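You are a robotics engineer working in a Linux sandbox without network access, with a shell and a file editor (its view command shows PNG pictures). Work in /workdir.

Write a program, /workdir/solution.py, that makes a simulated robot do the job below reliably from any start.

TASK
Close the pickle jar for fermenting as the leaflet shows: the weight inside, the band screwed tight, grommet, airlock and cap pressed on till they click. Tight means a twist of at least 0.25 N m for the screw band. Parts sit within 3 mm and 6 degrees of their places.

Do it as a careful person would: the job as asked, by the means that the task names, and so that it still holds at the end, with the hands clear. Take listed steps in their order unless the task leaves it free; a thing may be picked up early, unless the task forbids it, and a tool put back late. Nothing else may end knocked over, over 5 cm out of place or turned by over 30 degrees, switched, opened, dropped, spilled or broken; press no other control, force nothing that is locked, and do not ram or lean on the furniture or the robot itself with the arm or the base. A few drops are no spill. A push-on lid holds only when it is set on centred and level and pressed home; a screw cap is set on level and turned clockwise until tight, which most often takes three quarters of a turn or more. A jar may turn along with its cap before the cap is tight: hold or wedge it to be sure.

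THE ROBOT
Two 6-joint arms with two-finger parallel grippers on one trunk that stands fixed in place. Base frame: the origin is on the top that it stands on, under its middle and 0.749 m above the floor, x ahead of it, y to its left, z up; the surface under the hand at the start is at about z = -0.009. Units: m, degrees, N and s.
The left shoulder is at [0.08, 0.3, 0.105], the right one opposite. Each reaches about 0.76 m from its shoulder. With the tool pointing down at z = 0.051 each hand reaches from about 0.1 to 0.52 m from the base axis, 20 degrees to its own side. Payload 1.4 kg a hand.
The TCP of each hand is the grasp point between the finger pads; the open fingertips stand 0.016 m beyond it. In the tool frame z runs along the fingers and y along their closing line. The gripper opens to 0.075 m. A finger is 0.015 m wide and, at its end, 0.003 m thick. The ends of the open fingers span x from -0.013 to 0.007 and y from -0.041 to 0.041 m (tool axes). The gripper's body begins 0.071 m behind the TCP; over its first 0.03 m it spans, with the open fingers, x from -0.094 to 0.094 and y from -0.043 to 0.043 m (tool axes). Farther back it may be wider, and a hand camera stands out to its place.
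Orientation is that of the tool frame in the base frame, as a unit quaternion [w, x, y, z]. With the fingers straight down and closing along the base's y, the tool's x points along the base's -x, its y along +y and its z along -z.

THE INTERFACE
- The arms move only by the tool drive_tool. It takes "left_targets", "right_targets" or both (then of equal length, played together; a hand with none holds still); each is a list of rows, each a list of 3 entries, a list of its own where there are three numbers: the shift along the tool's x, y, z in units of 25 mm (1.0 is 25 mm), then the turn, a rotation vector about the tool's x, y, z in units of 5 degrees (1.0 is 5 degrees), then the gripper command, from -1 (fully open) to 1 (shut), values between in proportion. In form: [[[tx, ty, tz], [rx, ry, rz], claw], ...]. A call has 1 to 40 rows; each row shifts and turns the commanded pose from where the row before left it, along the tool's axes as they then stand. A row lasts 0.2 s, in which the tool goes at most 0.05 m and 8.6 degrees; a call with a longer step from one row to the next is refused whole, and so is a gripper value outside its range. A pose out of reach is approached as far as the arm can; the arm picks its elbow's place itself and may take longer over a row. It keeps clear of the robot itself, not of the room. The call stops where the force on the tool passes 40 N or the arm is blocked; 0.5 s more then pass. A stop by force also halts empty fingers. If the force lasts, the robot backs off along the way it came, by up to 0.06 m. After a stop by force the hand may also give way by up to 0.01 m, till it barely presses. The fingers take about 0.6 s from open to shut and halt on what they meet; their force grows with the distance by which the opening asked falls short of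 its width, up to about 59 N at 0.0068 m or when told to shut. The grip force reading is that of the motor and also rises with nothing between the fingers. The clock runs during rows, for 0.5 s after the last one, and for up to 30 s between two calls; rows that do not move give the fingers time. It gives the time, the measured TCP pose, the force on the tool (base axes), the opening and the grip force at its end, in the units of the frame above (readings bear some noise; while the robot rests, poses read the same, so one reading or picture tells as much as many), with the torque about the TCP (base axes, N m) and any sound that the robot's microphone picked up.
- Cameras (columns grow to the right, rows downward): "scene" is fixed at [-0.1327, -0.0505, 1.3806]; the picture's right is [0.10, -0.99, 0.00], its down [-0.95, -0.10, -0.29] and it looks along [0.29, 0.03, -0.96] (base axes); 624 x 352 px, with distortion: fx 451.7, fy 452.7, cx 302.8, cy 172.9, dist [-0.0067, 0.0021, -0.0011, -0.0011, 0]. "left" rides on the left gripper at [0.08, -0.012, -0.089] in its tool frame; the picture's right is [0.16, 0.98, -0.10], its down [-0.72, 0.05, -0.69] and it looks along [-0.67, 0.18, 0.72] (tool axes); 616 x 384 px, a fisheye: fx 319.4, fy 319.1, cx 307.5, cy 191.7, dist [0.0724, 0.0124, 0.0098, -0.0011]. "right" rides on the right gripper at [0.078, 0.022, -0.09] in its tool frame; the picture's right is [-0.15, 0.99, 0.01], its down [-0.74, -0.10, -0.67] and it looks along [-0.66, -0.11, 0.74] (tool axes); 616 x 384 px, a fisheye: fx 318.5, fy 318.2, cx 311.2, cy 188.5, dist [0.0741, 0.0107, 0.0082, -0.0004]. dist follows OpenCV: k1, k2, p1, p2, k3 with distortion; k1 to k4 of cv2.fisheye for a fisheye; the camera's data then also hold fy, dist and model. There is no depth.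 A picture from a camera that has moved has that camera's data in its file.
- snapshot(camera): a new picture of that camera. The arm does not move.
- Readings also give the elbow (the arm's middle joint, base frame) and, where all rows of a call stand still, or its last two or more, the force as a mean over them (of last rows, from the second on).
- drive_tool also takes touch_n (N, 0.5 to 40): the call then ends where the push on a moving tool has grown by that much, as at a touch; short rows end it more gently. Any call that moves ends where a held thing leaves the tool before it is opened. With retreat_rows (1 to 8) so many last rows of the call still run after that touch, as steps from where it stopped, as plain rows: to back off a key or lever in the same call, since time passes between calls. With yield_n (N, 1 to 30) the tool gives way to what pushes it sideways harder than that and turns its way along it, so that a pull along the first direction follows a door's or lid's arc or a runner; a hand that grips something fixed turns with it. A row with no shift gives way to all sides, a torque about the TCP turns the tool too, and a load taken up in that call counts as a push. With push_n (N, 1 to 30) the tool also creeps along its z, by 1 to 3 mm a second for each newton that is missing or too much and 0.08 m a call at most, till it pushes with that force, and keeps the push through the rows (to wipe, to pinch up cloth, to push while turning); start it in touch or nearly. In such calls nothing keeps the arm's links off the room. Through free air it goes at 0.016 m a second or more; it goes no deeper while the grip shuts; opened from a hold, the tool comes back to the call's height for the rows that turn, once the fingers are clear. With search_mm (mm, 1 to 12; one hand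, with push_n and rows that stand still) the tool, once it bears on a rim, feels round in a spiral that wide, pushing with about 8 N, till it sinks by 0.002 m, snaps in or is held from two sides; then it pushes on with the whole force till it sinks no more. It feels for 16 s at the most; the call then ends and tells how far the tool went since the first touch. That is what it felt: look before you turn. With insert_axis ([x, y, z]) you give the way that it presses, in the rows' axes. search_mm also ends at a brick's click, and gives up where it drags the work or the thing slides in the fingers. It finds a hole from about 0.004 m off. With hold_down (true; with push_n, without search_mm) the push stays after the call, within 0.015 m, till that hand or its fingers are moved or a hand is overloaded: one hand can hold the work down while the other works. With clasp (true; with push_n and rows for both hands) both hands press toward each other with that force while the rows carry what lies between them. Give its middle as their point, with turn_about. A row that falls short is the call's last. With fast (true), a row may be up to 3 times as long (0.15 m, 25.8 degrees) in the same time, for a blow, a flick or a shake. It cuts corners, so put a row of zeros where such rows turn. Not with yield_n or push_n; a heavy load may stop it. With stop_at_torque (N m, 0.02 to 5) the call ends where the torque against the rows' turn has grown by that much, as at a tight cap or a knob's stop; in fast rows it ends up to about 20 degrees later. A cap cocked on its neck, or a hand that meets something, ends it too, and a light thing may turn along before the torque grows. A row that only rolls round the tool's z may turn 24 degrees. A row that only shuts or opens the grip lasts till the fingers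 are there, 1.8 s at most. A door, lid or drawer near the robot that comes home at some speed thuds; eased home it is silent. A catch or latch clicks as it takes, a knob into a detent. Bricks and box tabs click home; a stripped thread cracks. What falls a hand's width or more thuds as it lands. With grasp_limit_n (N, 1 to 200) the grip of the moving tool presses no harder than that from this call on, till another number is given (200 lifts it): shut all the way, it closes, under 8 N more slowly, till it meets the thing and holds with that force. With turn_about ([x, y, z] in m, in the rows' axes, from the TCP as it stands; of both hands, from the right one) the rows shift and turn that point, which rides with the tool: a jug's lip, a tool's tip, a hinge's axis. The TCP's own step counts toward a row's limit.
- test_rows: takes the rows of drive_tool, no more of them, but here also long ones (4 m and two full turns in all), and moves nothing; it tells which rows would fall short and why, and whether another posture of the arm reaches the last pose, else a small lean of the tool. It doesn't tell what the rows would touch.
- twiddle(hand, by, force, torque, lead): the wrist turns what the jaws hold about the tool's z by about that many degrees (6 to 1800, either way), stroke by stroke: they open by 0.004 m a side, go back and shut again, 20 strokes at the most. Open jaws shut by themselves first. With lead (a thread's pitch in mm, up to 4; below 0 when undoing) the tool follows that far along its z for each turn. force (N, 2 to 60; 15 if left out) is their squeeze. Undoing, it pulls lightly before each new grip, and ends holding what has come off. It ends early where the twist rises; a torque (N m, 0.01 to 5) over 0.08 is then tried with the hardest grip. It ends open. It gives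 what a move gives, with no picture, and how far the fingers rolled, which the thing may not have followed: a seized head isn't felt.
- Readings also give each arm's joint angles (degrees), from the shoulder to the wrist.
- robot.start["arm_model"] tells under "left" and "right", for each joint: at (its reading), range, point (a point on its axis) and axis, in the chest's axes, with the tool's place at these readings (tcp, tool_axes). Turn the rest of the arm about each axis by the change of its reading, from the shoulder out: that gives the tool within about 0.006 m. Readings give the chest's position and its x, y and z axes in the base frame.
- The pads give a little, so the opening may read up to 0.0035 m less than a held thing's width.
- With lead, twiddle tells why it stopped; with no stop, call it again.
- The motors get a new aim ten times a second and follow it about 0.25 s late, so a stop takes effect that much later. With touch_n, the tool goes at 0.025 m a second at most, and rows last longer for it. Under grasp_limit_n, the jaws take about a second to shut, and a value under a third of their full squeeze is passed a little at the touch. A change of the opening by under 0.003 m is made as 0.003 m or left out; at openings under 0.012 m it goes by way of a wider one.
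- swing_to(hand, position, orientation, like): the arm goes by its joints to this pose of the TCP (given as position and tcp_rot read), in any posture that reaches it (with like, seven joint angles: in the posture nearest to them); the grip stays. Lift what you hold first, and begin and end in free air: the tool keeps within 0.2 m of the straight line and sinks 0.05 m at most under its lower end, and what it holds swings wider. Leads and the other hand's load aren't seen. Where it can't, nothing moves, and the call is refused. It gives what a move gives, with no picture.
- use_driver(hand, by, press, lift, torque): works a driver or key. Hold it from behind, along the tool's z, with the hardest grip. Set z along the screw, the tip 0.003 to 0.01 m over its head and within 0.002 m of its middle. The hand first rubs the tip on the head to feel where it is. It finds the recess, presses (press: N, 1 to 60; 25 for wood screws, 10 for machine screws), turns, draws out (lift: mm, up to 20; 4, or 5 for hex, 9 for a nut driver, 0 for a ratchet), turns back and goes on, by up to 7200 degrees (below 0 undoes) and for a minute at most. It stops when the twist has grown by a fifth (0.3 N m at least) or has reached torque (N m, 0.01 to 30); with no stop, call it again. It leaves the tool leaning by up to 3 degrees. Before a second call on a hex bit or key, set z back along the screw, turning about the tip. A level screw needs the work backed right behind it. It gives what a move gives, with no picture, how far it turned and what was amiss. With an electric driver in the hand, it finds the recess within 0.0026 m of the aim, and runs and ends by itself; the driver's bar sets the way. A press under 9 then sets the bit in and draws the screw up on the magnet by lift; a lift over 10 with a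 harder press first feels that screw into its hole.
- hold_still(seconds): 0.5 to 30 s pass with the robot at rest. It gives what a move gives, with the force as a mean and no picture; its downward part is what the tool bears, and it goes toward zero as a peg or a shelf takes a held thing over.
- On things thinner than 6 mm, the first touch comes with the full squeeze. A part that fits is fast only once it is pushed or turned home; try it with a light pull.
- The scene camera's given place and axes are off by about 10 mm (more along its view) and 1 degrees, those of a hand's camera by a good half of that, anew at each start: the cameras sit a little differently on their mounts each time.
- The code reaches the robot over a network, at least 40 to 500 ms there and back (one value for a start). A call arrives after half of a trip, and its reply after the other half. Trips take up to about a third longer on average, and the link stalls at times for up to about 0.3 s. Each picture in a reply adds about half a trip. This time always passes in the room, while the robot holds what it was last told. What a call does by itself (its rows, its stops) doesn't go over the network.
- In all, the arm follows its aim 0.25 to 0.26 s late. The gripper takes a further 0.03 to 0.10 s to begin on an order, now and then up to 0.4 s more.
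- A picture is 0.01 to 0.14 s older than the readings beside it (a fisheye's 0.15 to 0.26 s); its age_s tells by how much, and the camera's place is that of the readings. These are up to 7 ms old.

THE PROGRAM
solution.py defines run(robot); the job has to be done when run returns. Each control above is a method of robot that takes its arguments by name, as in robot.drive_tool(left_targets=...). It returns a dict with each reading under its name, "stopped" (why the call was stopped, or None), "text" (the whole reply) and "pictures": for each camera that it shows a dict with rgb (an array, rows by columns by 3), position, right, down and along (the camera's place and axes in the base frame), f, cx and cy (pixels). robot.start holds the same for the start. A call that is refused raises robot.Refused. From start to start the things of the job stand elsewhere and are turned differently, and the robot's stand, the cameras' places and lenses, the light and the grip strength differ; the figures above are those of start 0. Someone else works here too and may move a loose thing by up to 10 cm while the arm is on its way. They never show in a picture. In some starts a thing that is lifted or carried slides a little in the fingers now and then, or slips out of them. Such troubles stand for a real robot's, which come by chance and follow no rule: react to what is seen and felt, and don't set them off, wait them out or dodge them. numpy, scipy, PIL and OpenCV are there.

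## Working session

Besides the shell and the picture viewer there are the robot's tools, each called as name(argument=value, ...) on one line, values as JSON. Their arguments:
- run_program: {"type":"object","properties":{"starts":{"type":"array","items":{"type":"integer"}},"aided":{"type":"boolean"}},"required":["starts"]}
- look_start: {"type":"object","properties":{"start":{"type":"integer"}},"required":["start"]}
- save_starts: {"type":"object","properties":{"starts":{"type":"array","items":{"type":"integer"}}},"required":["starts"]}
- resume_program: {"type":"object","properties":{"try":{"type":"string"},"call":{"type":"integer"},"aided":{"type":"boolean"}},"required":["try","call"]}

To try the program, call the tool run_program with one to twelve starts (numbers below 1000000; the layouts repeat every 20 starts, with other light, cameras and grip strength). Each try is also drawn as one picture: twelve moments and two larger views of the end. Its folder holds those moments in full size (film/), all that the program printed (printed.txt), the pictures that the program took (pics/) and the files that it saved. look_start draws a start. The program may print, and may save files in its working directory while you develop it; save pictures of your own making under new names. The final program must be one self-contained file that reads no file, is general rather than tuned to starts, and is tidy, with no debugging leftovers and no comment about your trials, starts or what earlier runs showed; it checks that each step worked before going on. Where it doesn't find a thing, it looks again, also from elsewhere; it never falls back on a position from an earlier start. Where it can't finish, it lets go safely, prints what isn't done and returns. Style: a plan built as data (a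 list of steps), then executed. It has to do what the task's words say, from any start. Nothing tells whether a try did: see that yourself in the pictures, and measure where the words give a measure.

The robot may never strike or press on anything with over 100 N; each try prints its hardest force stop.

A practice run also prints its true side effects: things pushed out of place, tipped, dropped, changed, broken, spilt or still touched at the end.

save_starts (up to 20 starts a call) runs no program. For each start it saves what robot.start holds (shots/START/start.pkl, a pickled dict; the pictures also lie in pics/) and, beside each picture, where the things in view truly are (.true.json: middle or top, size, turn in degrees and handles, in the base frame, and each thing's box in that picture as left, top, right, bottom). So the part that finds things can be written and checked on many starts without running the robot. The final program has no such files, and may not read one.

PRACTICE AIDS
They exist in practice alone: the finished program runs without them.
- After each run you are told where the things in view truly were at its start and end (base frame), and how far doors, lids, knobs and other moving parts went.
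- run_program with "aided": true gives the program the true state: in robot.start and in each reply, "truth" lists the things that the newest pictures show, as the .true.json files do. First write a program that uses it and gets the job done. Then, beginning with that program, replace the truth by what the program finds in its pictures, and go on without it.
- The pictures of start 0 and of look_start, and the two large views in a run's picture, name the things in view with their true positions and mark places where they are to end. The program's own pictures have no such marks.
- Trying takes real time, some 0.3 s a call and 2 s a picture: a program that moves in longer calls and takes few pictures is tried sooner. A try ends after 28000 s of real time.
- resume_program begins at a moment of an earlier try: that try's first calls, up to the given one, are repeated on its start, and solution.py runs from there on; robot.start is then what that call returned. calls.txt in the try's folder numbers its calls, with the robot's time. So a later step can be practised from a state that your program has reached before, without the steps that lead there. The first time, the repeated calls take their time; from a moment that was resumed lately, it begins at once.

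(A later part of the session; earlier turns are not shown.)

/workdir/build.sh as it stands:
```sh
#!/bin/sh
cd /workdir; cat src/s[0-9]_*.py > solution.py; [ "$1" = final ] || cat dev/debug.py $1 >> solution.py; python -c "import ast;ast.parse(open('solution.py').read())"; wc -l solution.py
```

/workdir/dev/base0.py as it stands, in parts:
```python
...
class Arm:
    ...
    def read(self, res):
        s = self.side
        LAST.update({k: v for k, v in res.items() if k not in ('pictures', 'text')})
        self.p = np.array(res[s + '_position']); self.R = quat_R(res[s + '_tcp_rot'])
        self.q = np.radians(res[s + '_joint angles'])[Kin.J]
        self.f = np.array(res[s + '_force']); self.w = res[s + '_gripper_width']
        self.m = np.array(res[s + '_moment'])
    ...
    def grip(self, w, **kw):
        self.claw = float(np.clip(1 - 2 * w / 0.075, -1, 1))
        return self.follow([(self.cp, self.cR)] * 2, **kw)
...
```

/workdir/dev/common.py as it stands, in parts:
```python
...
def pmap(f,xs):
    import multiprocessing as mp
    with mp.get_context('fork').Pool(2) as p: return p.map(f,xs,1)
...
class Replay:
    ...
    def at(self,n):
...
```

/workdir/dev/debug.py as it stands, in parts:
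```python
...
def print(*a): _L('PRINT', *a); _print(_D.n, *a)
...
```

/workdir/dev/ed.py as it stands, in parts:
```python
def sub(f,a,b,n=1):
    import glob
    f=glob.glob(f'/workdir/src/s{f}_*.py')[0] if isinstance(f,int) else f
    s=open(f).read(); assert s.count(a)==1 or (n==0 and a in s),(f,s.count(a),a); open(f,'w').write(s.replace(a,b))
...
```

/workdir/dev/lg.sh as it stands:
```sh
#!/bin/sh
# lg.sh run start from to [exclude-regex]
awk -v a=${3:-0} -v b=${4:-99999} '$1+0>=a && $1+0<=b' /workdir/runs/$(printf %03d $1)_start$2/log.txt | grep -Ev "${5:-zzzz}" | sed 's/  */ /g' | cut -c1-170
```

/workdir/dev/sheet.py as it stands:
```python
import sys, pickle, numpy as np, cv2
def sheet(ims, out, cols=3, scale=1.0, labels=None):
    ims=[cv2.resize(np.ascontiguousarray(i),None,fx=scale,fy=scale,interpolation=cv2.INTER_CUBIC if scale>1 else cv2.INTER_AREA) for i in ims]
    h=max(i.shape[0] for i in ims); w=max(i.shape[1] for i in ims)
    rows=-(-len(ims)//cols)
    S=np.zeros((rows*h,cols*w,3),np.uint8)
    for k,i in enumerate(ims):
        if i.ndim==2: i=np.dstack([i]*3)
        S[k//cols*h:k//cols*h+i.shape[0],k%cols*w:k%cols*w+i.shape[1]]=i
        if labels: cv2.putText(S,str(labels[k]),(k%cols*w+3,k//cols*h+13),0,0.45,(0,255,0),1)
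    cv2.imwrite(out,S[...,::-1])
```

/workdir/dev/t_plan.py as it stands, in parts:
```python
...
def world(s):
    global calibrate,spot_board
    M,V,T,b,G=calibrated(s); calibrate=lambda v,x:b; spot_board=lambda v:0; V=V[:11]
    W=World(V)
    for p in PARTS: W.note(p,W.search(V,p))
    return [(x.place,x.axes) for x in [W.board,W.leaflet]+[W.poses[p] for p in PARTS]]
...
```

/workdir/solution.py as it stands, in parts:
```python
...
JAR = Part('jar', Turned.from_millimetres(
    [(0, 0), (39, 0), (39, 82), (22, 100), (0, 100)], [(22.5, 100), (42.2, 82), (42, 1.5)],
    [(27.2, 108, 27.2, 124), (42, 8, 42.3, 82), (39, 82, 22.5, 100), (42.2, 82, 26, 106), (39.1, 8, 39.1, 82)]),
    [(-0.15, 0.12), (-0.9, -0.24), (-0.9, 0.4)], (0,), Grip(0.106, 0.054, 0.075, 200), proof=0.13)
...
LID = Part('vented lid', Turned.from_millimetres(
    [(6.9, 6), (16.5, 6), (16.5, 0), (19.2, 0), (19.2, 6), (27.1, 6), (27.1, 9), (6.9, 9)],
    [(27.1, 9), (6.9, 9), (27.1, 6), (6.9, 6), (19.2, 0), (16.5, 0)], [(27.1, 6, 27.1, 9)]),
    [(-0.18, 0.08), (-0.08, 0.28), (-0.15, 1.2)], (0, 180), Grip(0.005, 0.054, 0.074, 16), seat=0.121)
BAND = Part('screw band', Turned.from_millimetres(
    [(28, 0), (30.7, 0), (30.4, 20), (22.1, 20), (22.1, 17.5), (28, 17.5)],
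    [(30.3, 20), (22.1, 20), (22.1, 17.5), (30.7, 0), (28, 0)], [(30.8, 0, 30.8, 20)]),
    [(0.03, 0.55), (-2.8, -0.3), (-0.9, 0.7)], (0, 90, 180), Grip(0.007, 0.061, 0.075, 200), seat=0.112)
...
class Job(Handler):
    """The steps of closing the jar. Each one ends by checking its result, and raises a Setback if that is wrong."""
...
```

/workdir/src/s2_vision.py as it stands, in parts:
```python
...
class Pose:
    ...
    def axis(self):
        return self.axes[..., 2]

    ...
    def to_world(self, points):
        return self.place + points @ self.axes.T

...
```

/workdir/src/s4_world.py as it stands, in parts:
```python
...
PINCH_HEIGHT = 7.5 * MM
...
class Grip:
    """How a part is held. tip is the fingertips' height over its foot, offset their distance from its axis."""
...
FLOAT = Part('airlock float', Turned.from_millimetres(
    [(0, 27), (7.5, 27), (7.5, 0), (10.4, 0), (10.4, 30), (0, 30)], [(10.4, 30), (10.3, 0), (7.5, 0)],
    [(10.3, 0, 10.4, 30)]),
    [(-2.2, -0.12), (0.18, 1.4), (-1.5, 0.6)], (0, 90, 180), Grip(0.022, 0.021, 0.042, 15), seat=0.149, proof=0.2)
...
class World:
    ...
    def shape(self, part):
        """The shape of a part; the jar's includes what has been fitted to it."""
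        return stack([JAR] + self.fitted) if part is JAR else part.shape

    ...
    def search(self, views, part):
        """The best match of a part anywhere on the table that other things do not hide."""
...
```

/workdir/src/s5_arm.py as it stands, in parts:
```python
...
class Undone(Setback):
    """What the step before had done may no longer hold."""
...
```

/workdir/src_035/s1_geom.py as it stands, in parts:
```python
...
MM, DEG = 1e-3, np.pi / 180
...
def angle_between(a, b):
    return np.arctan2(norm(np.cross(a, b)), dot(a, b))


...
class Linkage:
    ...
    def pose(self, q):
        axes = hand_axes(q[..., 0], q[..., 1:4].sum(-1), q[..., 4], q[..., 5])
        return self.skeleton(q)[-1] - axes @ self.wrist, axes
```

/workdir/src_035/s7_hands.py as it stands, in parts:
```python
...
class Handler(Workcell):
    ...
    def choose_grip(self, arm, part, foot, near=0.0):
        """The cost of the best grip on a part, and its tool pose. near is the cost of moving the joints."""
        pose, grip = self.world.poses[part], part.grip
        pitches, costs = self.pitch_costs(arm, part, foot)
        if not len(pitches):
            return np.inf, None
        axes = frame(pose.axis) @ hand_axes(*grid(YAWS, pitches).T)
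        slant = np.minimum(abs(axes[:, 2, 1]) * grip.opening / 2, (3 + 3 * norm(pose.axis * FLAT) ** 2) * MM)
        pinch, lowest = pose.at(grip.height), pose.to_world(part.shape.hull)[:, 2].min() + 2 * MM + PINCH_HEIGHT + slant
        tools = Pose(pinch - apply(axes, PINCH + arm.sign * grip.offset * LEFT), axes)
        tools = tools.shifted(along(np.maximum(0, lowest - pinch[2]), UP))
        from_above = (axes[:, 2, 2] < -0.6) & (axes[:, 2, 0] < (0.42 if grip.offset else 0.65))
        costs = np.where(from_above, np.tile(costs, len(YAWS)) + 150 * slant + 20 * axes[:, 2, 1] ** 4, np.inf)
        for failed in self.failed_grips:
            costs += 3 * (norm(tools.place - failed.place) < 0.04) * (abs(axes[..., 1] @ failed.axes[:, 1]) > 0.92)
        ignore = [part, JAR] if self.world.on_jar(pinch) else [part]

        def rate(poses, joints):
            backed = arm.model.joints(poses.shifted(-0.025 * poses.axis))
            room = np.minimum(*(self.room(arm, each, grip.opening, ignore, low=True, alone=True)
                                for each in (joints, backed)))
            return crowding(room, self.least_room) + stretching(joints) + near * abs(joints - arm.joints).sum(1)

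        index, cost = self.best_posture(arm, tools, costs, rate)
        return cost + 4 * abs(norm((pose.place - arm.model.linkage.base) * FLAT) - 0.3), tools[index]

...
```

```bash
cd /workdir/dev && ./lg.sh 36 304 424 500 'sight |blend|lower \(|twist|head pan' | head -150
```

```text
 424 r n5 (236 17 221) e(-4.2 3.1 0.0) F(-2 -4 -4) Mz-0.02 w40.6 T(0 -1 1) t0
 424 === put the float into the airlock t=801.3
 424 present
 424 take
 424 grip left cost inf q(-129 36 -73 20 62 61) pitch 22
 424 grip right cost inf q(132 30 -68 -22 -18 -13) pitch 24
 424 rearrange
 424 take
 424 grip left cost inf q(-124 52 -81 29 36 79) pitch 50
 424 grip right cost inf q(129 53 -86 -1 -13 -21) pitch 50
 424 PRINT Setback: there is no way to grip the airlock float.
 424 recover
 424 present
 424 find
 428 r n29 (-26 -126 81) e(-5.2 1.1 0.0) F(-1 -0 1) Mz-0.02 w74.6 T(-17 -112 4) t89
 428 watch right True q(116 108 -115 19 -3 8) d0.19
 429 note airlock float True s0.46 (-20 -107 1) t88.6 T(-17 -112 4) t89
 429 take
 429 grip left cost inf q(-129 37 -75 21 63 62) pitch 22
 429 grip right cost inf q(131 29 -67 -23 -18 -12) pitch 24
 429 rearrange
 429 take
 429 grip left cost inf q(-124 53 -82 29 37 79) pitch 50
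 429 grip right cost 19.7 q(136 80 -111 24 -25 -12) pitch 75
 430 l n20 (207 456 269) e(0.2 1.8 2.1) F(0 0 -0) Mz0.02 w74.6 T(-17 -112 4) t89
 431 r n19 (-60 -110 58) e(-5.5 1.2 1.4) F(-0 -0 2) Mz0.00 w41.6 T(-17 -112 4) t89
 432 note airlock float True s0.52 (-19 -110 4) t88.8 T(-17 -112 4) t89
 432 grip right cost 20.5 q(136 75 -107 19 -25 -10) pitch 70
 433 r n5 (-47 -106 28) e(-7.0 0.0 2.5) F(-0 -0 2) Mz-0.05 w41.6 T(-17 -112 4) t89
 434 r n3 (-41 -106 24) e(-6.4 0.2 0.8) F(-0 0 0) Mz-0.02 w41.6 T(-17 -112 4) t89
 435 r n4 (-37 -104 19) e(-6.6 0.8 2.6) F(-5 -0 7) Mz-0.03 w41.6 T(-17 -112 4) t89
 436 r n3 (-37 -104 19) e(-6.6 0.8 2.6) F(-5 -0 6) Mz-0.08 w41.6 T(-17 -112 4) t89
 437 r n3 (-37 -104 19) e(-7.2 0.9 3.1) F(-7 1 10) Mz-0.18 w41.6 T(-17 -112 4) t89
 438 r n3 (-37 -104 19) e(-7.8 1.1 3.4) F(-8 2 14) Mz-0.16 w41.6 T(-17 -112 4) t89
 439 r n2 (-35 -104 17) e(-6.0 1.4 1.2) F(-3 1 3) Mz-0.01 w20.5 T(-16 -110 4) t90
 440 r n2 (-35 -104 17) e(-6.1 1.3 1.2) F(-3 2 0) Mz-0.01 w20.1 T(-16 -110 4) t90
 441 r n5 (-34 -104 26) e(-5.5 1.5 -1.7) F(-1 -1 -2) Mz-0.02 w20.1 T(-15 -109 12) t90
 442 r n4 (-34 -104 44) e(-4.9 1.2 -1.5) F(0 -0 -2) Mz-0.06 w20.1 T(-14 -110 31) t90
 443 hold airlock float (-1.7 -0.5 3.1) ax(-54.2 -0.8)
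 443 set_down
 445 r n41 (320 -104 70) e(-4.7 1.8 -1.3) F(-0 0 2) Mz-0.04 w20.1 T(325 -102 48) t22
 446 r n4 (319 -103 52) e(-5.7 1.8 -1.4) F(-1 -0 2) Mz-0.01 w20.1 T(325 -103 31) t22
 447 r n3 (324 -105 51) e(-5.6 2.0 -3.7) F(-2 -0 1) Mz-0.06 w20.1 T(329 -104 30) t22
 448 r n3 (326 -105 54) e(-4.7 1.9 -3.2) F(-1 0 -2) Mz0.01 w20.1 T(331 -104 32) t21
 449 r n3 (326 -105 54) e(-5.1 2.1 -1.4) F(0 1 2) Mz-0.02 w20.1 T(331 -105 32) t21
 450 r n3 (325 -105 51) e(-6.0 2.2 -2.0) F(-0 -0 2) Mz-0.02 w20.1 T(330 -105 30) t21
 451 r n3 (324 -106 47) e(-5.6 1.7 -2.6) F(-0 -0 2) Mz0.02 w20.1 T(329 -105 26) t22
 452 r n3 (326 -103 47) e(-5.0 3.7 -1.3) F(-3 -2 2) Mz0.00 w20.1 T(331 -104 26) t24
 453 r n3 (327 -102 47) e(-2.7 5.9 1.4) F(-3 -1 2) Mz0.00 w20.1 T(332 -103 26) t30
 454 r n3 (328 -101 46) e(-2.0 7.1 2.6) F(-0 0 5) Mz0.01 w20.1 T(333 -101 26) t34
 454 LOWERED -0.2 T(333 -101 26) t34
 454 let_go
 455 r n2 (328 -101 46) e(-1.6 6.7 2.7) F(-0 -0 1) Mz-0.02 w30.0 T(344 -91 18) t90
 456 r n6 (328 -104 62) e(-3.7 2.7 -3.3) F(-0 0 -3) Mz0.00 w30.0 T(344 -91 18) t90
 457 r n5 (312 -122 81) e(-3.9 2.6 -2.9) F(0 1 -2) Mz-0.05 w30.0 T(344 -91 18) t90
 457 take
 457 grip left cost 5.1 q(-50 56 -66 34 -6 -45) pitch 22
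 457 grip right cost 3.8 q(39 68 -81 20 -2 -10) pitch 24
 458 r n10 (327 -90 92) e(-4.1 3.6 -1.7) F(-2 -2 -1) Mz0.03 w42.2 T(344 -91 18) t90
 459 note airlock float True s0.59 (343 -86 14) t90.7 T(344 -91 18) t90
 459 grip right cost inf q(40 -14 -0 -99 -6 -181) pitch 24
 459 grip left cost inf q(-31 -20 0 -128 -64 -127) pitch 22
 459 grip right cost inf q(40 -14 -0 -99 -6 -181) pitch 24
 459 rearrange
 459 take
 459 grip left cost 10.9 q(-42 47 -58 18 -42 89) pitch 50
 459 grip right cost 16.4 q(39 45 -53 -1 -1 -9) pitch 80
 460 r n24 (216 -452 268) e(-2.0 -1.2 -2.8) F(0 -0 -2) Mz-0.02 w42.2 T(344 -91 18) t90
 461 l n37 (378 -46 57) e(3.0 0.7 -0.6) F(-5 3 -1) Mz0.01 w41.6 T(344 -91 18) t90
 462 note airlock float True s0.58 (337 -89 18) t90.7 T(344 -91 18) t90
 462 grip left cost 11.1 q(-43 40 -44 4 -42 88) pitch 50
 463 l n6 (357 -71 32) e(1.3 -1.4 -0.5) F(-6 4 -1) Mz-0.01 w41.6 T(344 -91 18) t90
 464 l n3 (357 -70 31) e(1.5 -1.6 -1.9) F(3 -2 1) Mz-0.02 w41.6 T(344 -91 18) t90
 465 l n3 (355 -69 32) e(0.4 -0.8 -2.5) F(5 -3 -0) Mz0.00 w41.6 T(344 -91 18) t90
 466 l n3 (355 -70 33) e(-0.7 -0.6 -2.0) F(-1 1 -2) Mz-0.03 w41.6 T(344 -91 18) t90
 467 l n5 (351 -73 27) e(-1.0 -0.1 -2.0) F(4 -1 3) Mz0.00 w41.6 T(344 -92 18) t89
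 468 l n3 (351 -73 27) e(-1.0 -0.1 -2.0) F(4 -1 2) Mz0.00 w41.6 T(344 -92 18) t89
 469 l n3 (352 -73 27) e(-1.2 -0.3 -1.1) F(-2 2 0) Mz-0.04 w41.6 T(344 -92 18) t89
 470 l n3 (352 -73 27) e(-1.6 -0.3 -0.2) F(-3 3 -1) Mz0.03 w41.6 T(344 -92 18) t89
 471 l n3 (355 -75 28) e(0.6 -1.5 0.9) F(-6 4 -1) Mz0.01 w41.6 T(344 -92 18) t89
 472 l n3 (353 -74 27) e(0.4 -1.7 0.4) F(2 -1 1) Mz-0.04 w41.6 T(344 -92 18) t89
 473 l n3 (353 -74 26) e(0.5 -1.6 0.1) F(6 -4 4) Mz0.07 w41.6 T(344 -92 18) t89
 474 l n2 (353 -74 27) e(0.5 -1.2 0.6) F(3 -2 2) Mz0.01 w20.5 T(344 -92 18) t89
 475 l n2 (353 -74 27) e(0.1 -1.2 0.5) F(-0 1 1) Mz-0.01 w20.5 T(344 -92 18) t89
 476 l n5 (352 -73 36) e(-0.6 -0.4 -4.1) F(1 -1 -2) Mz-0.01 w20.5 T(344 -92 27) t89
 477 l n4 (353 -72 58) e(0.2 0.2 -0.3) F(-1 1 -0) Mz0.03 w20.5 T(344 -92 50) t89
 478 hold airlock float (-0.9 0.2 -0.5) ax(43.2 -0.0)
 478 set_down
 479 l n34 (428 303 59) e(-2.3 -0.2 2.0) F(-1 -1 1) Mz0.00 w20.5 T(435 293 35) t10
 480 l n4 (428 304 42) e(-2.6 0.7 2.6) F(0 0 1) Mz0.06 w20.5 T(435 294 19) t10
 481 l n3 (431 303 38) e(-1.7 0.0 0.3) F(1 1 -0) Mz-0.04 w20.5 T(438 295 14) t10
 482 l n3 (432 302 35) e(-0.9 -0.3 1.1) F(-0 1 1) Mz-0.01 w20.5 T(439 294 11) t10
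 483 l n3 (432 302 34) e(-0.4 -0.7 2.1) F(0 0 2) Mz-0.01 w20.5 T(439 294 10) t10
 484 l n3 (432 303 33) e(-0.4 -1.1 4.0) F(1 1 4) Mz-0.04 w20.5 T(438 294 10) t10
 484 LOWERED 1.2 T(438 294 10) t10
 484 let_go
 485 l n2 (432 303 30) e(-0.5 -0.9 1.5) F(-3 -1 1) Mz0.04 w30.4 T(440 298 8) t0
 486 l n5 (433 304 44) e(1.2 0.7 -2.4) F(1 0 -2) Mz0.00 w30.4 T(440 298 8) t0
 487 l n5 (438 322 70) e(1.2 0.0 0.1) F(1 -0 -2) Mz0.04 w30.4 T(440 298 8) t0
 487 take
 487 grip left cost 4.0 q(-5 79 -101 49 7 1) pitch 22
 487 grip right cost inf q(55 15 -0 -18 22 -130) pitch 24
 488 l n19 (405 291 74) e(-2.3 -1.0 -0.6) F(4 -0 1) Mz0.01 w42.2 T(440 298 8) t0
 489 note airlock float True s0.75 (438 304 8) t1.7 T(440 298 8) t0
 489 weigh -8.0 -> (438.7 304.1 -7.8)
 489 grip left cost 4.8 q(0 75 -96 45 -1 -4) pitch 22
 490 l n6 (429 303 39) e(-2.2 -1.0 -0.1) F(-4 -0 -1) Mz0.01 w42.2 T(440 298 8) t0
 491 l n3 (432 304 40) e(-1.3 -0.5 0.1) F(-4 -1 -1) Mz0.02 w42.2 T(440 298 8) t0
 492 l n3 (434 305 38) e(-2.3 0.0 -0.2) F(-4 -1 -0) Mz-0.01 w42.2 T(440 298 8) t0
 493 l n3 (436 305 34) e(-0.9 0.4 -0.2) F(-0 -0 2) Mz-0.04 w42.2 T(440 298 8) t0
 494 l n3 (433 304 28) e(-1.3 -0.0 -1.1) F(-0 0 0) Mz0.07 w42.2 T(440 298 8) t0
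 495 l n3 (434 303 25) e(-2.2 -0.8 -0.1) F(0 -0 1) Mz0.01 w42.2 T(440 298 8) t0
 496 l n3 (435 304 22) e(-1.3 -0.2 0.8) F(-0 -0 1) Mz0.01 w42.2 T(440 298 8) t0
 497 l n3 (434 304 19) e(-1.5 -0.5 -0.2) F(-0 -0 1) Mz-0.01 w42.2 T(440 298 8) t0
 498 l n3 (435 304 17) e(-1.0 -0.6 -0.5) F(-3 -0 1) Mz0.00 w42.2 T(440 298 8) t0
 499 l n3 (435 304 14) e(-2.0 -0.8 -1.4) F(3 0 0) Mz-0.02 w42.2 T(440 298 8) t0
 500 l n3 (436 304 13) e(-0.9 -1.3 -0.6) F(-0 0 2) Mz-0.01 w42.2 T(440 298 8) t0
```

```bash
cd /workdir && cat src/s5_arm.py; grep -n "toppling" src/*.py
```

```text
# ---------------------------------------------------------------- moving an arm

class Setback(Exception):
    """An attempt went wrong in a way that another attempt may put right."""


class Undone(Setback):
    """What the step before had done may no longer hold."""


class Link:
    """The robot's controls. Counts how often push fits were heard to snap home, and to pop out again."""

    def __init__(self, robot):
        self.robot, self.snaps, self.pops = robot, 0, 0

    def call(self, control, **arguments):
        try:
            reply = getattr(self.robot, control)(**arguments)
        except self.robot.Refused as refusal:
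            raise Setback(f'{control} was refused: {refusal}') from refusal
        heard = str(reply.get('heard'))
        self.snaps += heard.count('snap')
        self.pops += heard.count('pop')
        return reply

    @property
    def clicks(self):
        """How many push fits are home."""
        return self.snaps - self.pops

    def picture(self, camera):
        return self.call('snapshot', camera=camera)['pictures'][camera]


def stepped(a, b, count):
    return [a + (b - a) * (i + 1) / count for i in range(count)]


class Arm:
    """One arm. The poses that it is given are true ones; its model turns them into commands."""
    WRIST_GIVE = np.array([0, 0, 0, 0.1, 0.1, 0])  # radians for each newton metre

    def __init__(self, link, side):
        self.link, self.side, self.sign = link, side, 1 if side == 'left' else -1
        start = link.robot.start
        self.note(start)
        linkage = Linkage(start['arm_model'][side], np.array(start['chest position']))
        self.model = ArmModel(linkage, self.reading, View(start['pictures'][side]), self.width)
        self.aim, self.trim, self.adrift, self.opening = self.reading, np.zeros(6), True, FULL_OPENING
        self.load = self.hold = self.dropped = None

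    def note(self, reply):
        axes = Rotation.from_quat(np.roll(reply[f'{self.side}_tcp_rot'], -1)).as_matrix()
        self.reading = Pose(np.array(reply[f'{self.side}_position']), axes)
        self.force = np.array(reply.get(f'{self.side}_mean force', reply[f'{self.side}_force']))
        self.moment = np.array(reply[f'{self.side}_moment'])
        self.width = reply[f'{self.side}_gripper_width']

    @property
    def joints(self):
        return self.model.linkage.joints(self.reading.place, self.reading.axes)

    @property
    def tool(self):
        return self.model.true(self.reading)

    @property
    def held(self):
        """Where the part in the hand is."""
        return self.tool.carrying(self.hold)

    def unloaded(self):
        """This arm as it would be with nothing in its hand."""
        arm = copy(self)
        arm.load = None
        return arm

    def slack(self, pose):
        return self.model.slack(self.model.joints(pose))

    def height_over(self, target):
        return (self.tool.place - target.place)[2]

    def bearing_to(self, point):
        return bearing(point - self.model.linkage.base)

    def look(self):
        return self.model.view(self.link.picture(self.side), self.width)

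    def spheres(self, joints, opening):
        """Middles and radii of spheres that cover the hand, its load, the arm and, last of all, its foot."""
        hand = [(*point, 0.029) for point in grid([-0.072, -0.040, -0.005], spread(0.072, 0.036), [-0.09])]
        hand += [(*point, 0.016) for point in grid([-0.083, -0.066], spread(0.051, 0.017), [-0.06])]
        hand += [(*self.model.mount.place, 0.026), (0.03, 0, -0.13, 0.02), (-0.044, 0, -0.125, 0.04)]
        for near, far in zip(FINGER_SECTIONS, FINGER_SECTIONS[1:]):
            for front, _, _, back in stepped(far, near, 4):
                radius = back[1] / 2
                hand += [(x, side * (opening / 2 + radius), front[2] - 1.5 * MM, radius)
                         for side in (1, -1) for x in np.linspace(front[0] + radius, back[0] - radius, 3)]
        if self.load:
            hull = self.load.shape.hull
            hand += [(*point, 0) for point in self.hold.to_world(np.vstack([hull, hull[::2] * [0.5, 0.5, 1]]))]
        hand, tool, chain = np.array(hand), self.model.pose(joints), self.model.skeleton(joints)
        shares = np.r_[5, 4.5, np.linspace(4, 3, 6), np.linspace(2, 1, 7), 0.5]
        links = np.maximum(0, 1 - abs(shares[:, None] - np.arange(6))) @ chain
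        middles = tool.place[..., None, :] + hand[:, :3] @ np.swapaxes(tool.axes, -1, -2)
        pitched_back = np.maximum(0, tool.axes[..., 2, :1])
        droop = 0.25 * np.minimum(0, hand[:, 0]) * (hand[:, 3] > 0) * pitched_back
        return np.concatenate([middles + along(droop, UP), links], -2), np.r_[hand[:, 3], [0.045] * len(shares)]

    def own_room(self, joints, middles, radii):
        """The least gap between the hand's spheres and the arm's own base and upper arm."""
        middles, radii = middles[:, radii < 0.045], radii[radii < 0.045]
        chain = self.model.skeleton(joints)[:, :, None]
        gaps = []
        for a, b, radius in ((chain[:, 0], chain[:, 1], 0.06), (chain[:, 1], chain[:, 2], 0.05)):
            share = np.clip(dot(middles - a, b - a) / dot(b - a, b - a), 0, 1)
            gaps.append(norm(middles - a - along(share, b - a)) - radius - radii)
        return np.min(gaps, (0, 2))

    def within_reach(self, pose):
        """A pose, pitched up about the foot of the load as far as the arm needs in order to reach it."""
        centre = pose.to_world(self.hold.place) if self.load else pose.place
        pitched = pose.turned(about(heading(self.model.joints(pose)[0] - np.pi / 2), np.arange(60) * DEG), centre)
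        return pitched[np.argmax(self.slack(pitched) > DEG)]

    def posture(self, degrees):
        return np.radians(degrees) * [self.sign, 1, 1, 1, self.sign, self.sign]

    def raised(self, joints, height, reach):
        """A posture like the given one, with the tool at least that high and at most that far out."""
        tool = self.model.pose(joints)
        out = (tool.place - self.model.linkage.base) * FLAT
        shift = max(0, height - tool.place[2]) * UP - max(0, norm(out) - reach) * heading(joints[0])
        tool = self.within_reach(tool.shifted(shift))
        return self.model.joints(tool) if shift.any() and self.slack(tool) > 0 else joints

    def path(self, postures):
        """Joint angles, one set for each row, that lead through the postures."""
        rows = []
        for a, b in zip(postures, postures[1:]):
            places, axes = self.model.linkage.pose(np.array([a] + stepped(a, b, 10)))
            turns = norm(turn_vector(np.swapaxes(axes[:-1], 1, 2) @ axes[1:]))
            count = 10 * max(norm(np.diff(places, axis=0)).max() / 0.025, turns.max() / (7 * DEG))
            rows += stepped(a, b, int(count + 0.99))
        return np.array(rows or postures[-1:])

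    def drive(self, aims, **options):
        """Commands a series of poses as they are read. Returns why it stopped early, if it did."""
        claw = 1 - 2 * min(self.opening / FULL_OPENING, 1)
        for first in range(0, len(aims), 40):
            chunk = aims[first:first + 40]
            steps = [after.seen_from(before) for before, after in zip([self.aim] + chunk, chunk)]
            rows = [[(step.place / 0.025).tolist(), (turn_vector(step.axes) / (5 * DEG)).tolist(), claw]
                    for step in steps]
            reply = self.link.call('drive_tool', **{f'{self.side}_targets': rows}, **options)
            self.note(reply)
            self.aim = chunk[-1]
            stop = reply['stopped'] or next((key for key in reply if 'out of reach' in key), '')
            if stop:
                self.aim, self.trim, self.adrift = self.reading, np.zeros(6), True
            if self.load and ('left the tool' in stop or self.width < 0.4 * self.load.grip.width):
                self.dropped, self.load = self.load, None
                raise Setback(f'the {self.dropped.name} slipped out of the fingers')
            if stop:
                return stop
        return None

    def command(self, target, push=0.0):
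        """The aim for a true pose, allowing for how the wrist gives under a downward push."""
        joints = self.model.joints(target)
        levers = (self.model.pose(joints + 1e-4 * np.eye(6)).place - self.model.pose(joints).place)[:, 2] / 1e-4
        joints = np.clip(joints + self.trim - push * levers * self.WRIST_GIVE, *self.model.limits)
        return Pose(*self.model.linkage.pose(joints))

    def line_to(self, aim, pace):
        step = aim.seen_from(self.aim)
        whole = np.r_[step.place, turn_vector(step.axes)]
        count = 1 + int(max(norm(whole[:3]) / pace, norm(whole[3:]) / (5 * DEG)))
        return [self.aim.carrying(Pose(way[:3], turn(way[3:]))) for way in stepped(0, whole, count)]

    def move(self, target, pace=0.012, push=0.0, **options):
        """Goes straight to a pose, by at most pace in each row."""
        target = self.within_reach(target)
        if self.slack(target) < -2 * DEG:
            raise Setback('a pose is out of reach')
        aims = self.line_to(self.command(target, push), pace)
        return self.drive(aims + aims[-1:] * 2, **options)

    def settle(self, target, tolerance=0.6 * MM, pace=0.012):
        """Goes to a pose in free air and takes out what the soft joints fall short by."""
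        target = self.within_reach(target)
        for attempt in range(8):
            stop = self.move(target, pace)
            miss = self.tool.seen_from(target)
            if stop or norm(miss.place) > (0.003 if norm(self.force) > 13 else 0.018):
                raise Setback('the hand met something on its way')
            if max(norm(miss.place), 0.025 * norm(turn_vector(miss.axes))) < max(tolerance, attempt * 0.3 * MM):
                return
            self.trim += (0.8 if attempt < 3 else 0.4) * (self.model.joints(target) - self.joints)
        raise Setback('the hand does not come to rest where it should')

    def lower(self, target, force, beyond):
        """Goes down to a pose or a bit beyond, till a force, a click or a skid ends that. Returns the height left."""
        height, push, friction, snaps = self.height_over(target), 0.0, None, self.link.snaps
        while push < force and self.link.snaps == snaps and self.height_over(target) > -beyond:
            height -= 2 * MM if friction is None or height < 0.012 or push > 3 else 4 * MM
            aim, before = target.shifted(height * UP), self.tool
            if self.move(aim, push=push) or height < -0.05:
                break
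            friction = min(self.force[2], 4.0) if friction is None else friction
            push, skid = max(0.0, self.force[2] - friction), (self.tool.place - aim.place) * FLAT
            if push > 15 and norm(skid) > 6 * MM:
                break
            if push < 3 and self.height_over(before) < -0.7 * MM:
                self.trim += 0.6 * (self.model.joints(self.tool.shifted(-skid)) - self.joints)
        return self.height_over(target)

    def ease_off(self, target):
        """Rises over a pose till the hand barely pushes down, and returns where it then is."""
        for _ in range(5):
            if self.force[2] < 7:
                break
            self.move(target.shifted((self.height_over(target) - MM) * UP))
        return target.shifted(self.height_over(target) * UP)

    def follow(self, path):
        """Goes along a path of joint angles through free air. If it is stopped, it backs off and returns why."""
        if self.adrift:
            self.aim, self.adrift = self.reading, False
            quaternion = np.roll(Rotation.from_matrix(self.aim.axes).as_quat(), 1).tolist()
            with suppress(Setback):
                self.link.call('swing_to', hand=self.side, position=self.aim.place.tolist(), orientation=quaternion)
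        self.trim = np.zeros(6)
        aims = Pose(*self.model.linkage.pose(path))
        stop = self.drive(self.line_to(aims[0], 0.04) + [aims[i] for i in [*range(1, len(path)), -1, -1]])
        if self.load is not JAR and norm(self.force) > 9 and norm(self.reading.place - self.aim.place) > 8 * MM:
            stop = 'the hand bears on something'
        if stop:
            self.drive(self.line_to(aims[max(0, norm(path - self.joints).argmin() - 3)], 0.012))
        return stop

    def set_fingers(self, opening, force=None):
        self.opening = opening
        self.drive([self.aim] * 2, **({'grasp_limit_n': force} if force else {}))
src/s2_vision.py:190:        self.toppling = np.arctan2(corners[corners[:, 1] < corners[:, 1].min() + MM, 0].max(), self.middle)
src/s7_hands.py:263:            costs = {tilt: np.full(len(yaws), onward + 14 * abs(tilt) / part.shape.toppling)
src/s7_hands.py:264:                     for tilt in spread(0.75 * part.shape.toppling, 5 * DEG)}
```

```bash
cd /workdir/dev && cat > st_down.py <<'E'
import glob,re
for f in sorted(glob.glob('../runs/0[23]*/log.txt')):
    L=open(f).read().split('\n')
    for i,l in enumerate(L):
        if l.strip().endswith('set_down'):
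            j=i+1; seg=[]
            while j<len(L) and 'LOWERED' not in L[j] and 'PRINT' not in L[j]: seg.append(L[j]); j+=1
            name=next((re.search(r'hold (.*?) \(',x).group(1) for x in L[i::-1] if ' hold ' in x and 'sight' not in x),'')
            if name=='jar': continue
            rows=[re.search(r'\((-?\d+) (-?\d+) (-?\d+)\) e.* F\(\S+ \S+ (\S+)\).*T\((\S+) (\S+) (\S+)\) t(\d+)',x) for x in seg]
            rows=[r for r in rows if r]
            if not rows: continue
            after=[re.search(r'T\(.*',x).group(0) for x in L[j:j+7] if re.search(r' [lr] n\d.*T\(',x)]
            print(f.split('/')[2],name[-7:],' '.join(f'{r[3]}/{r[8]}/F{r[4]}' for r in rows[-6:]),'|',L[j].split()[1:3],after[-1:] )
E
python st_down.py | cut -c1-200 | tail -70
```

```text
028_start125 ted lid 43/5/F1 39/5/F1 36/5/F1 35/5/F1 35/4/F3 33/2/F7 | ['LOWERED', '-3.0'] ['T(251 180 15) t0']
028_start127 ted lid 33/4/F1 32/4/F1 29/3/F1 28/1/F1 27/0/F3 27/0/F6 | ['LOWERED', '-3.0'] ['T(316 100 12) t0']
028_start128 airlock 35/69/F-0 34/69/F1 31/69/F1 29/69/F1 28/69/F3 28/69/F8 | ['LOWERED', '-4.5'] ['T(437 -279 9) t90']
028_start128 ted lid 46/1/F1 42/1/F2 38/1/F1 33/0/F1 32/0/F4 31/0/F6 | ['LOWERED', '22.3'] ['T(413 -1 13) t0']
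028_start128 ted lid 39/0/F1 37/1/F1 35/0/F1 34/0/F2 33/0/F4 32/0/F8 | ['LOWERED', '0.1'] ['T(338 -27 13) t0']
028_start130  weight 58/1/F1 40/2/F1 39/2/F1 38/2/F1 37/2/F5 | ['LOWERED', '5.1'] ['T(447 296 11) t0']
028_start134 airlock 48/79/F0 32/79/F2 32/79/F2 31/80/F9 | ['LOWERED', '8.2'] ['T(441 257 13) t64']
028_start134 ng ring 48/15/F2 41/15/F0 38/15/F1 36/15/F4 33/14/F5 32/13/F9 | ['LOWERED', '25.2'] ['T(430 165 11) t0']
028_start134 ng ring 39/2/F2 37/2/F2 35/2/F0 34/2/F2 32/2/F2 31/1/F5 | ['LOWERED', '-0.5'] ['T(269 -105 11) t0']
028_start137 airlock 54/88/F2 38/84/F2 37/84/F1 36/85/F2 35/85/F4 | ['LOWERED', '4.8'] ['T(283 88 23) t90']
028_start137 ted lid 106/118/F2 104/118/F2 102/118/F1 101/118/F2 99/118/F3 96/117/F2 | ['LOWERED', '-7.4'] ['T(333 274 -3) t0']
028_start138 ng ring 52/2/F-0 48/2/F0 44/2/F0 42/2/F1 38/0/F2 37/0/F8 | ['LOWERED', '24.0'] ['T(279 23 17) t0']
028_start138 ock cap 46/1/F1 42/0/F0 40/0/F0 36/0/F2 34/0/F4 33/0/F7 | ['LOWERED', '27.1'] ['T(355 -169 19) t0']
028_start138 ng ring 42/1/F2 42/1/F2 39/1/F2 37/1/F2 35/0/F2 34/0/F7 | ['LOWERED', '0.9'] ['T(286 42 17) t0']
028_start138 ock cap 45/1/F1 43/1/F2 39/1/F1 39/1/F1 37/1/F2 36/0/F6 | ['LOWERED', '0.2'] ['T(268 77 19) t0']
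028_start139 k float 44/69/F1 41/72/F3 40/76/F4 38/81/F3 36/85/F3 34/89/F3 | ['LOWERED', '-7.8'] ['T(398 152 25) t89']
028_start139 ted lid 127/118/F2 124/118/F2 122/118/F2 120/118/F2 117/118/F3 114/118/F1 | ['LOWERED', '-8.7'] ['T(401 209 19) t180']
028_start139 ted lid 130/61/F1 128/61/F1 126/61/F1 124/61/F2 122/61/F2 120/61/F2 | ['LOWERED', '-7.5'] ['T(417 304 19) t0']
028_start139 k float 58/17/F1 56/17/F1 53/17/F1 51/17/F0 51/17/F2 50/17/F5 | ['LOWERED', '-2.4'] ['T(433 298 30) t0']
028_start139 k float 52/24/F4 52/22/F5 52/19/F6 51/15/F6 50/15/F6 50/15/F9 | ['LOWERED', '5.7'] ['T(431 285 30) t0']
030_start204 k float 48/34/F1 47/36/F4 47/37/F4 46/41/F5 46/41/F4 45/44/F6 | ['LOWERED', '-2.4'] ['T(356 -62 19) t89']
030_start204 k float 20/89/F2 19/89/F2 17/89/F2 14/89/F2 13/90/F4 12/90/F10 | ['LOWERED', '1.1'] ['T(423 209 4) t89']
030_start204 k float 34/89/F0 18/90/F2 15/89/F1 13/90/F2 12/90/F4 12/89/F7 | ['LOWERED', '2.4'] ['T(435 296 4) t89']
030_start204 k float 30/90/F-0 17/91/F2 17/90/F0 14/90/F2 12/90/F3 11/89/F9 | ['LOWERED', '2.0'] ['T(423 205 4) t89']
030_start204 k float 19/90/F-1 18/90/F1 16/90/F1 14/90/F2 13/90/F4 12/90/F6 | ['LOWERED', '2.2'] ['T(434 296 4) t89']
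030_start204 k float 34/89/F-0 18/89/F2 16/90/F1 15/90/F2 13/90/F2 13/90/F6 | ['LOWERED', '2.5'] ['T(436 295 4) t89']
030_start204 k float 36/90/F-1 18/89/F2 15/89/F2 14/89/F2 13/90/F8 | ['LOWERED', '1.8'] ['T(423 208 4) t90']
030_start204 k float 16/89/F0 17/89/F-1 16/90/F2 13/90/F2 13/90/F3 12/90/F7 | ['LOWERED', '2.3'] ['T(437 296 4) t89']
030_start204 k float 33/90/F-1 16/90/F1 18/90/F-0 17/90/F1 13/90/F1 12/90/F5 | ['LOWERED', '2.6'] ['T(421 206 4) t89']
030_start204 k float 31/89/F-0 16/89/F2 17/90/F1 14/90/F1 13/90/F2 12/90/F5 | ['LOWERED', '2.6'] ['T(435 295 4) t89']
030_start204 k float 39/25/F0 37/25/F1 34/25/F0 33/25/F1 33/25/F1 32/25/F3 | ['LOWERED', '-0.0'] ['T(439 280 8) t0']
030_start207 ted lid 34/4/F1 32/4/F1 30/4/F1 28/4/F2 27/3/F3 26/0/F5 | ['LOWERED', '-2.4'] ['T(335 100 12) t0']
030_start207 ew band 38/0/F2 36/0/F1 34/0/F1 32/0/F2 30/0/F1 29/0/F8 | ['LOWERED', '-0.9'] ['T(365 101 17) t0']
031_start213 ted lid 41/1/F1 39/1/F0 38/0/F-0 36/1/F1 34/0/F1 34/0/F4 | ['LOWERED', '1.8'] ['T(223 17 12) t0']
031_start218 ew band 46/31/F16 75/30/F-2 61/29/F1 46/29/F7 46/29/F7 45/29/F11 | ['LOWERED', '9.3'] ['T(243 -39 28) t9']
031_start218 ew band 61/29/F1 46/29/F7 46/29/F7 45/29/F11 | ['LOWERED', '9.3'] ['T(243 -39 28) t9']
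031_start224 k float 51/20/F1 48/20/F2 46/20/F2 45/20/F2 44/21/F4 44/24/F5 | ['LOWERED', '0.1'] ['T(400 -9 23) t0']
031_start227 ew band 39/0/F0 37/0/F1 33/0/F0 31/0/F1 31/0/F3 30/0/F4 | ['LOWERED', '-1.1'] ['T(154 321 12) t0']
031_start227 ted lid 33/4/F1 31/4/F1 29/5/F2 27/2/F1 27/2/F2 26/0/F5 | ['LOWERED', '-2.0'] ['T(253 141 12) t0']
031_start244 k float 54/28/F0 56/28/F-0 54/28/F1 52/28/F2 50/30/F4 50/32/F6 | ['LOWERED', '1.9'] ['T(317 -115 23) t0']
032_start213 ted lid 37/0/F1 35/0/F1 34/0/F1 32/1/F2 31/0/F3 30/0/F5 | ['LOWERED', '0.3'] ['T(252 -3 12) t0']
032_start213 grommet 43/2/F1 26/2/F1 22/2/F0 21/3/F0 20/3/F3 20/3/F5 | ['LOWERED', '2.1'] ['T(441 295 -1) t0']
032_start216 k float 50/0/F2 48/0/F1 44/0/F0 43/0/F1 43/0/F3 42/0/F6 | ['LOWERED', '0.5'] ['T(398 177 23) t0']
032_start262 grommet 23/111/F0 22/111/F2 20/111/F2 18/111/F1 16/111/F3 16/110/F5 | ['LOWERED', '0.8'] ['T(424 -293 2) t0']
032_start262 grommet 45/0/F0 28/0/F2 26/0/F1 24/0/F2 22/0/F2 21/0/F6 | ['LOWERED', '2.3'] ['T(431 -279 2) t0']
033_start213 ted lid 38/1/F-0 37/1/F2 35/1/F1 33/1/F1 32/0/F4 31/0/F9 | ['LOWERED', '-0.4'] ['T(223 17 12) t0']
033_start273 ted lid 39/1/F2 37/0/F-0 34/0/F0 33/0/F-0 32/0/F2 31/0/F5 | ['LOWERED', '0.8'] ['T(221 16 12) t0']
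033_start273 grommet 40/17/F1 23/17/F1 21/17/F2 19/21/F4 18/29/F6 | ['LOWERED', '2.7'] ['T(426 -224 -1) t0']
034_start273 ted lid 38/1/F1 36/0/F1 33/1/F0 32/0/F3 31/0/F3 30/0/F7 | ['LOWERED', '-0.4'] ['T(223 -5 12) t0']
034_start273 ew band 41/1/F-1 39/1/F1 37/1/F1 34/1/F1 32/1/F1 32/1/F6 | ['LOWERED', '-1.9'] ['T(221 -21 17) t0']
034_start273 grommet 44/0/F1 42/0/F-1 39/0/F1 37/0/F1 35/0/F2 33/0/F5 | ['LOWERED', '-2.3'] ['T(241 -2 14) t0']
034_start280  weight 60/2/F-2 44/0/F-0 | ['PRINT', 'Setback:'] ['T(235 -3 42) t1']
034_start280  weight 61/1/F-1 44/0/F-1 41/0/F0 40/0/F1 37/1/F1 36/1/F3 | ['LOWERED', '0.2'] ['T(236 -5 18) t0']
034_start284 k float 14/89/F0 13/89/F1 11/89/F2 10/89/F4 9/89/F6 8/89/F10 | ['LOWERED', '6.3'] ['T(-157 66 4) t89']
034_start284 k float 14/89/F0 13/89/F1 11/89/F2 10/89/F4 9/89/F6 8/89/F10 | ['LOWERED', '6.3'] ['T(-157 66 4) t89']
034_start285 ted lid 40/2/F1 38/2/F1 36/2/F2 34/2/F1 32/2/F1 31/2/F7 | ['LOWERED', '-1.4'] ['T(256 179 15) t0']
034_start285 k float 56/1/F1 54/1/F1 52/1/F1 50/1/F1 49/1/F4 48/1/F6 | ['LOWERED', '-2.6'] ['T(415 179 25) t0']
034_start287 ew band 36/1/F0 34/1/F1 31/1/F1 29/1/F1 28/1/F2 27/1/F4 | ['LOWERED', '-1.4'] ['T(154 321 12) t0']
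034_start287 ted lid 34/0/F0 32/0/F1 30/0/F1 28/0/F1 26/0/F3 26/0/F6 | ['LOWERED', '-0.4'] ['T(376 301 12) t0']
034_start290  weight 43/1/F-0 45/1/F-2 44/1/F1 40/1/F1 40/1/F3 39/1/F6 | ['LOWERED', '1.7'] ['T(445 297 11) t0']
034_start292 grommet 60/0/F-0 43/0/F2 | ['PRINT', 'Setback:'] ['T(261 92 44) t0']
034_start292 grommet 60/0/F2 43/0/F1 41/0/F2 39/0/F2 37/0/F2 35/0/F8 | ['LOWERED', '-0.0'] ['T(262 92 19) t0']
036_start304 k float 54/21/F2 51/21/F2 47/22/F2 47/24/F2 47/30/F2 46/34/F5 | ['LOWERED', '-0.2'] ['T(344 -91 18) t90']
036_start304 k float 59/10/F1 42/10/F1 38/10/F-0 35/10/F1 34/10/F2 33/10/F4 | ['LOWERED', '1.2'] ['T(440 298 8) t0']
036_start324 k float 55/27/F2 55/27/F0 52/27/F2 50/27/F2 49/27/F5 48/28/F6 | ['LOWERED', '-0.4'] ['T(326 -114 23) t0']
036_start344 grommet 29/0/F2 27/0/F2 24/1/F1 22/1/F1 21/0/F2 20/0/F6 | ['LOWERED', '0.9'] ['T(170 149 3) t180']
036_start344 ew band 21/179/F2 17/179/F1 13/179/F1 10/179/F6 9/179/F7 8/179/F9 | ['LOWERED', '19.1'] ['T(170 149 3) t180']
036_start344 ew band 22/179/F1 18/179/F1 14/180/F1 10/179/F1 9/180/F7 8/179/F10 | ['LOWERED', '18.6'] ['T(169 151 3) t180']
036_start344 ew band 26/180/F1 21/180/F1 18/180/F2 14/180/F1 10/180/F2 9/180/F8 | ['LOWERED', '19.2'] ['T(168 152 3) t180']
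036_start404 k float 55/26/F2 52/26/F2 51/26/F3 51/27/F4 50/30/F5 50/30/F6 | ['LOWERED', '1.8'] ['T(322 -114 23) t0']
```

```bash
cd /workdir/dev && cat ed.py && cat > e.py <<'E'
from ed import *
sub(7,"""        pinch, lowest = pose.at(grip.height), pose.to_world(part.shape.hull)[:, 2].min() + 2 * MM + PINCH_HEIGHT + slant
""","""        pinch = pose.at(grip.tip if part is FLOAT and abs(pose.axis[2]) < 0.5 else grip.height)
        lowest = pose.to_world(part.shape.hull)[:, 2].min() + 2 * MM + PINCH_HEIGHT + slant
""")
E
python e.py; cd ..; ./build.sh; cd dev; sed -n '/class Replay/,/^def \|^class [A-QS-Z]/p' common.py | head -60; cat t_r284.py
```

```text
def sub(f,a,b,n=1):
    import glob
    f=glob.glob(f'/workdir/src/s{f}_*.py')[0] if isinstance(f,int) else f
    s=open(f).read(); assert s.count(a)==1 or (n==0 and a in s),(f,s.count(a),a); open(f,'w').write(s.replace(a,b))
def between(f,a,b,new):
    """replace from start of a up to start of b"""
    import glob
    f=glob.glob(f'/workdir/src/s{f}_*.py')[0] if isinstance(f,int) else f
    s=open(f).read(); assert s.count(a)==1,(f,s.count(a),a); i=s.index(a); j=s.index(b,i+len(a)) if b else len(s); open(f,'w').write(s[:i]+new+s[j:])
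2376 solution.py
class Replay:
    def __init__(self,run,s=None):
        self.dir=rundir(run,s) if s is not None else run; self.rec=pickle.load(open(self.dir+'/rec.pkl','rb')); self.looks=pickle.load(open(self.dir+'/looks.pkl','rb'))
        self.files=sorted((f for f in glob.glob(self.dir+'/pics/*.png') if not f.split('/')[-1].startswith('000_')),key=lambda f:int(f.split('/')[-1].split('_')[0]))
        r=Fake(); r.start=self.rec[0][2]
        for c,p in r.start['pictures'].items(): p['rgb']=cv2.imread(f'{self.dir}/pics/000_{c}.png')[...,::-1]
        self.job=Job(r); self.name=self.dir.split('/')[-1].replace('_start',':')
    def at(self,n):
        L=n if isinstance(n,dict) else next(l for l in self.looks if l['n']==n); J=self.job
        for a in J.arms:
            d=L['arms'][a.side]; a.reading=_p(d['reading']); a.width=a.opening=d['width']; a.load=BY.get(d['load']); a.hold=_p(d['hold']); a.model.errors=d['errors']; a.model.cast=d['cast']
        J.scene_camera.errors,J.scene_camera.cast=L['scene']
        w=L['world']
        if w:
            W=J.world=World.__new__(World); W.board=_p(w['board']); W.fixtures=[(a.model.stand.to_world(a.model.linkage.base), FOOT_PLATE) for a in J.arms]+list(MAST); W.leaflet=_p(w['leaflet']); W.table=W.board.place[2]-BOARD_SIZE[2]; W.poses={BY[k]:_p(v) for k,v in w['poses'].items()}; W.fitted=[BY[k] for k in w['fitted']]
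        pic=dict(self.rec[L['n']][2]['pictures'][L['side']]); f=self.files[L['pic']-1]; assert L['side'] in f; pic['rgb']=cv2.imread(f)[...,::-1]
        arm={a.side:a for a in J.arms}.get(L['side'])
        v=arm.model.view(pic,arm.width) if arm else View(pic,J.scene_camera)
        v.arms=[b for e in J.arms for b in e.model.bodies(e.joints,e.width)[:2 if e is arm else None]]
        v.arm=arm; v.T={NAMES.get(k,k):t for k,t in L['truth'].items()}; v.L=L
        return v
def rundirs(*runs): return [d for r in runs for d in sorted(glob.glob(f'/workdir/runs/{r:03d}_start*')) if os.path.exists(d+'/looks.pkl')]
from common import *
R=Replay(34,284)
R.at(496); J=R.job; a=J.arms[0]; o=J.arms[1]
for x in J.arms:
    def fol(path,x=x):
        print('follow',x.side,len(path),J.room(x,path).min()*1000)
        if x is a: raise SystemExit
    x.follow=fol
for i in range(4):
    try: J.set_down(a)
    except Setback as s: print(s)
```

```bash
cd /workdir/dev && cat > t_fl4.py <<'E'
from common import *
import re
def one(x):
    R=Replay(*x); out=[]
    for L in R.looks:
        w=L['world']
        if w and 'airlock' in w['fitted'] and 'airlock float' in w['poses'] and L['caller']=='examine':
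            R.at(L); J=R.job
            if abs(J.world.poses[FLOAT].axis[2])>.5: break
            for tip in (0.0295,0.026,0.022):
                FLOAT.grip=Grip(tip,0.021,0.042,15)
                for lr in (1.5,-1.5,-4.5):
                    J.least_room=lr*MM
                    c,t=min((J.choose_grip(a,FLOAT,None) for a in J.arms),key=lambda x:x[0])
                    out.append(f'{tip}/{lr}:{c:.0f}p{angle_between(t.axis,-J.world.poses[FLOAT].axis)/DEG:.0f}')
            break
    print(x,*out)
pmap(one,[(30,204),(31,224),(31,244),(34,284),(36,304),(36,324),(36,404)])
E
python t_fl4.py
```

```text
(30, 204) 0.0295/1.5:21p90 0.0295/-1.5:21p85 0.0295/-4.5:21p85 0.026/1.5:21p90 0.026/-1.5:21p85 0.026/-4.5:21p85 0.022/1.5:21p90 0.022/-1.5:21p90 0.022/-4.5:21p90
(34, 284) 0.0295/1.5:18p75 0.0295/-1.5:17p65 0.0295/-4.5:17p65 0.026/1.5:19p75 0.026/-1.5:17p65 0.026/-4.5:17p65 0.022/1.5:19p70 0.022/-1.5:17p65 0.022/-4.5:17p65
(36, 324) 0.0295/1.5:20p75 0.0295/-1.5:20p75 0.0295/-4.5:18p65 0.026/1.5:20p85 0.026/-1.5:20p70 0.026/-4.5:20p70 0.022/1.5:21p85 0.022/-1.5:20p70 0.022/-4.5:20p70
(31, 224) 0.0295/1.5:19p70 0.0295/-1.5:19p70 0.0295/-4.5:19p70 0.026/1.5:19p70 0.026/-1.5:19p70 0.026/-4.5:19p70 0.022/1.5:19p80 0.022/-1.5:19p80 0.022/-4.5:19p80
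(31, 244) 0.0295/1.5:21p85 0.0295/-1.5:20p75 0.0295/-4.5:19p65 0.026/1.5:21p85 0.026/-1.5:20p70 0.026/-4.5:19p65 0.022/1.5:21p80 0.022/-1.5:21p85 0.022/-4.5:19p65
(36, 304) 0.0295/1.5:20p75 0.0295/-1.5:20p75 0.0295/-4.5:20p75 0.026/1.5:21p95 0.026/-1.5:20p75 0.026/-4.5:20p75 0.022/1.5:21p95 0.022/-1.5:20p70 0.022/-4.5:20p70
(36, 404) 0.0295/1.5:22p90 0.0295/-1.5:22p85 0.0295/-4.5:21p70 0.026/1.5:22p90 0.026/-1.5:22p85 0.026/-4.5:22p85 0.022/1.5:22p90 0.022/-1.5:22p85 0.022/-4.5:22p85
```

```bash
cd /workdir && cat > dev/inj5.py <<'E'

_MAXCALLS = 1500
_seen = set()
_ss = Job.sight_seat
def _ss2(self, arm, reach):
    if arm.load in (LID, BAND) and arm.load not in _seen:
        _seen.add(arm.load)
        del self.world.poses[JAR]
        raise Undone('INJECTED undone')
    return _ss(self, arm, reach)
Job.sight_seat = _ss2
E
./build.sh dev/inj5.py; python /tmp/unused.py solution.py | head; awk 'length>120' src/*.py
```

```text
2387 solution.py
unused def __getitem__
unused def __getattr__
never loaded __getitem__
never loaded __getattr__
attr never read last 2284
arg _drive r
arg _sight reach
arg _sight tilt
arg edges view
undefined []
```

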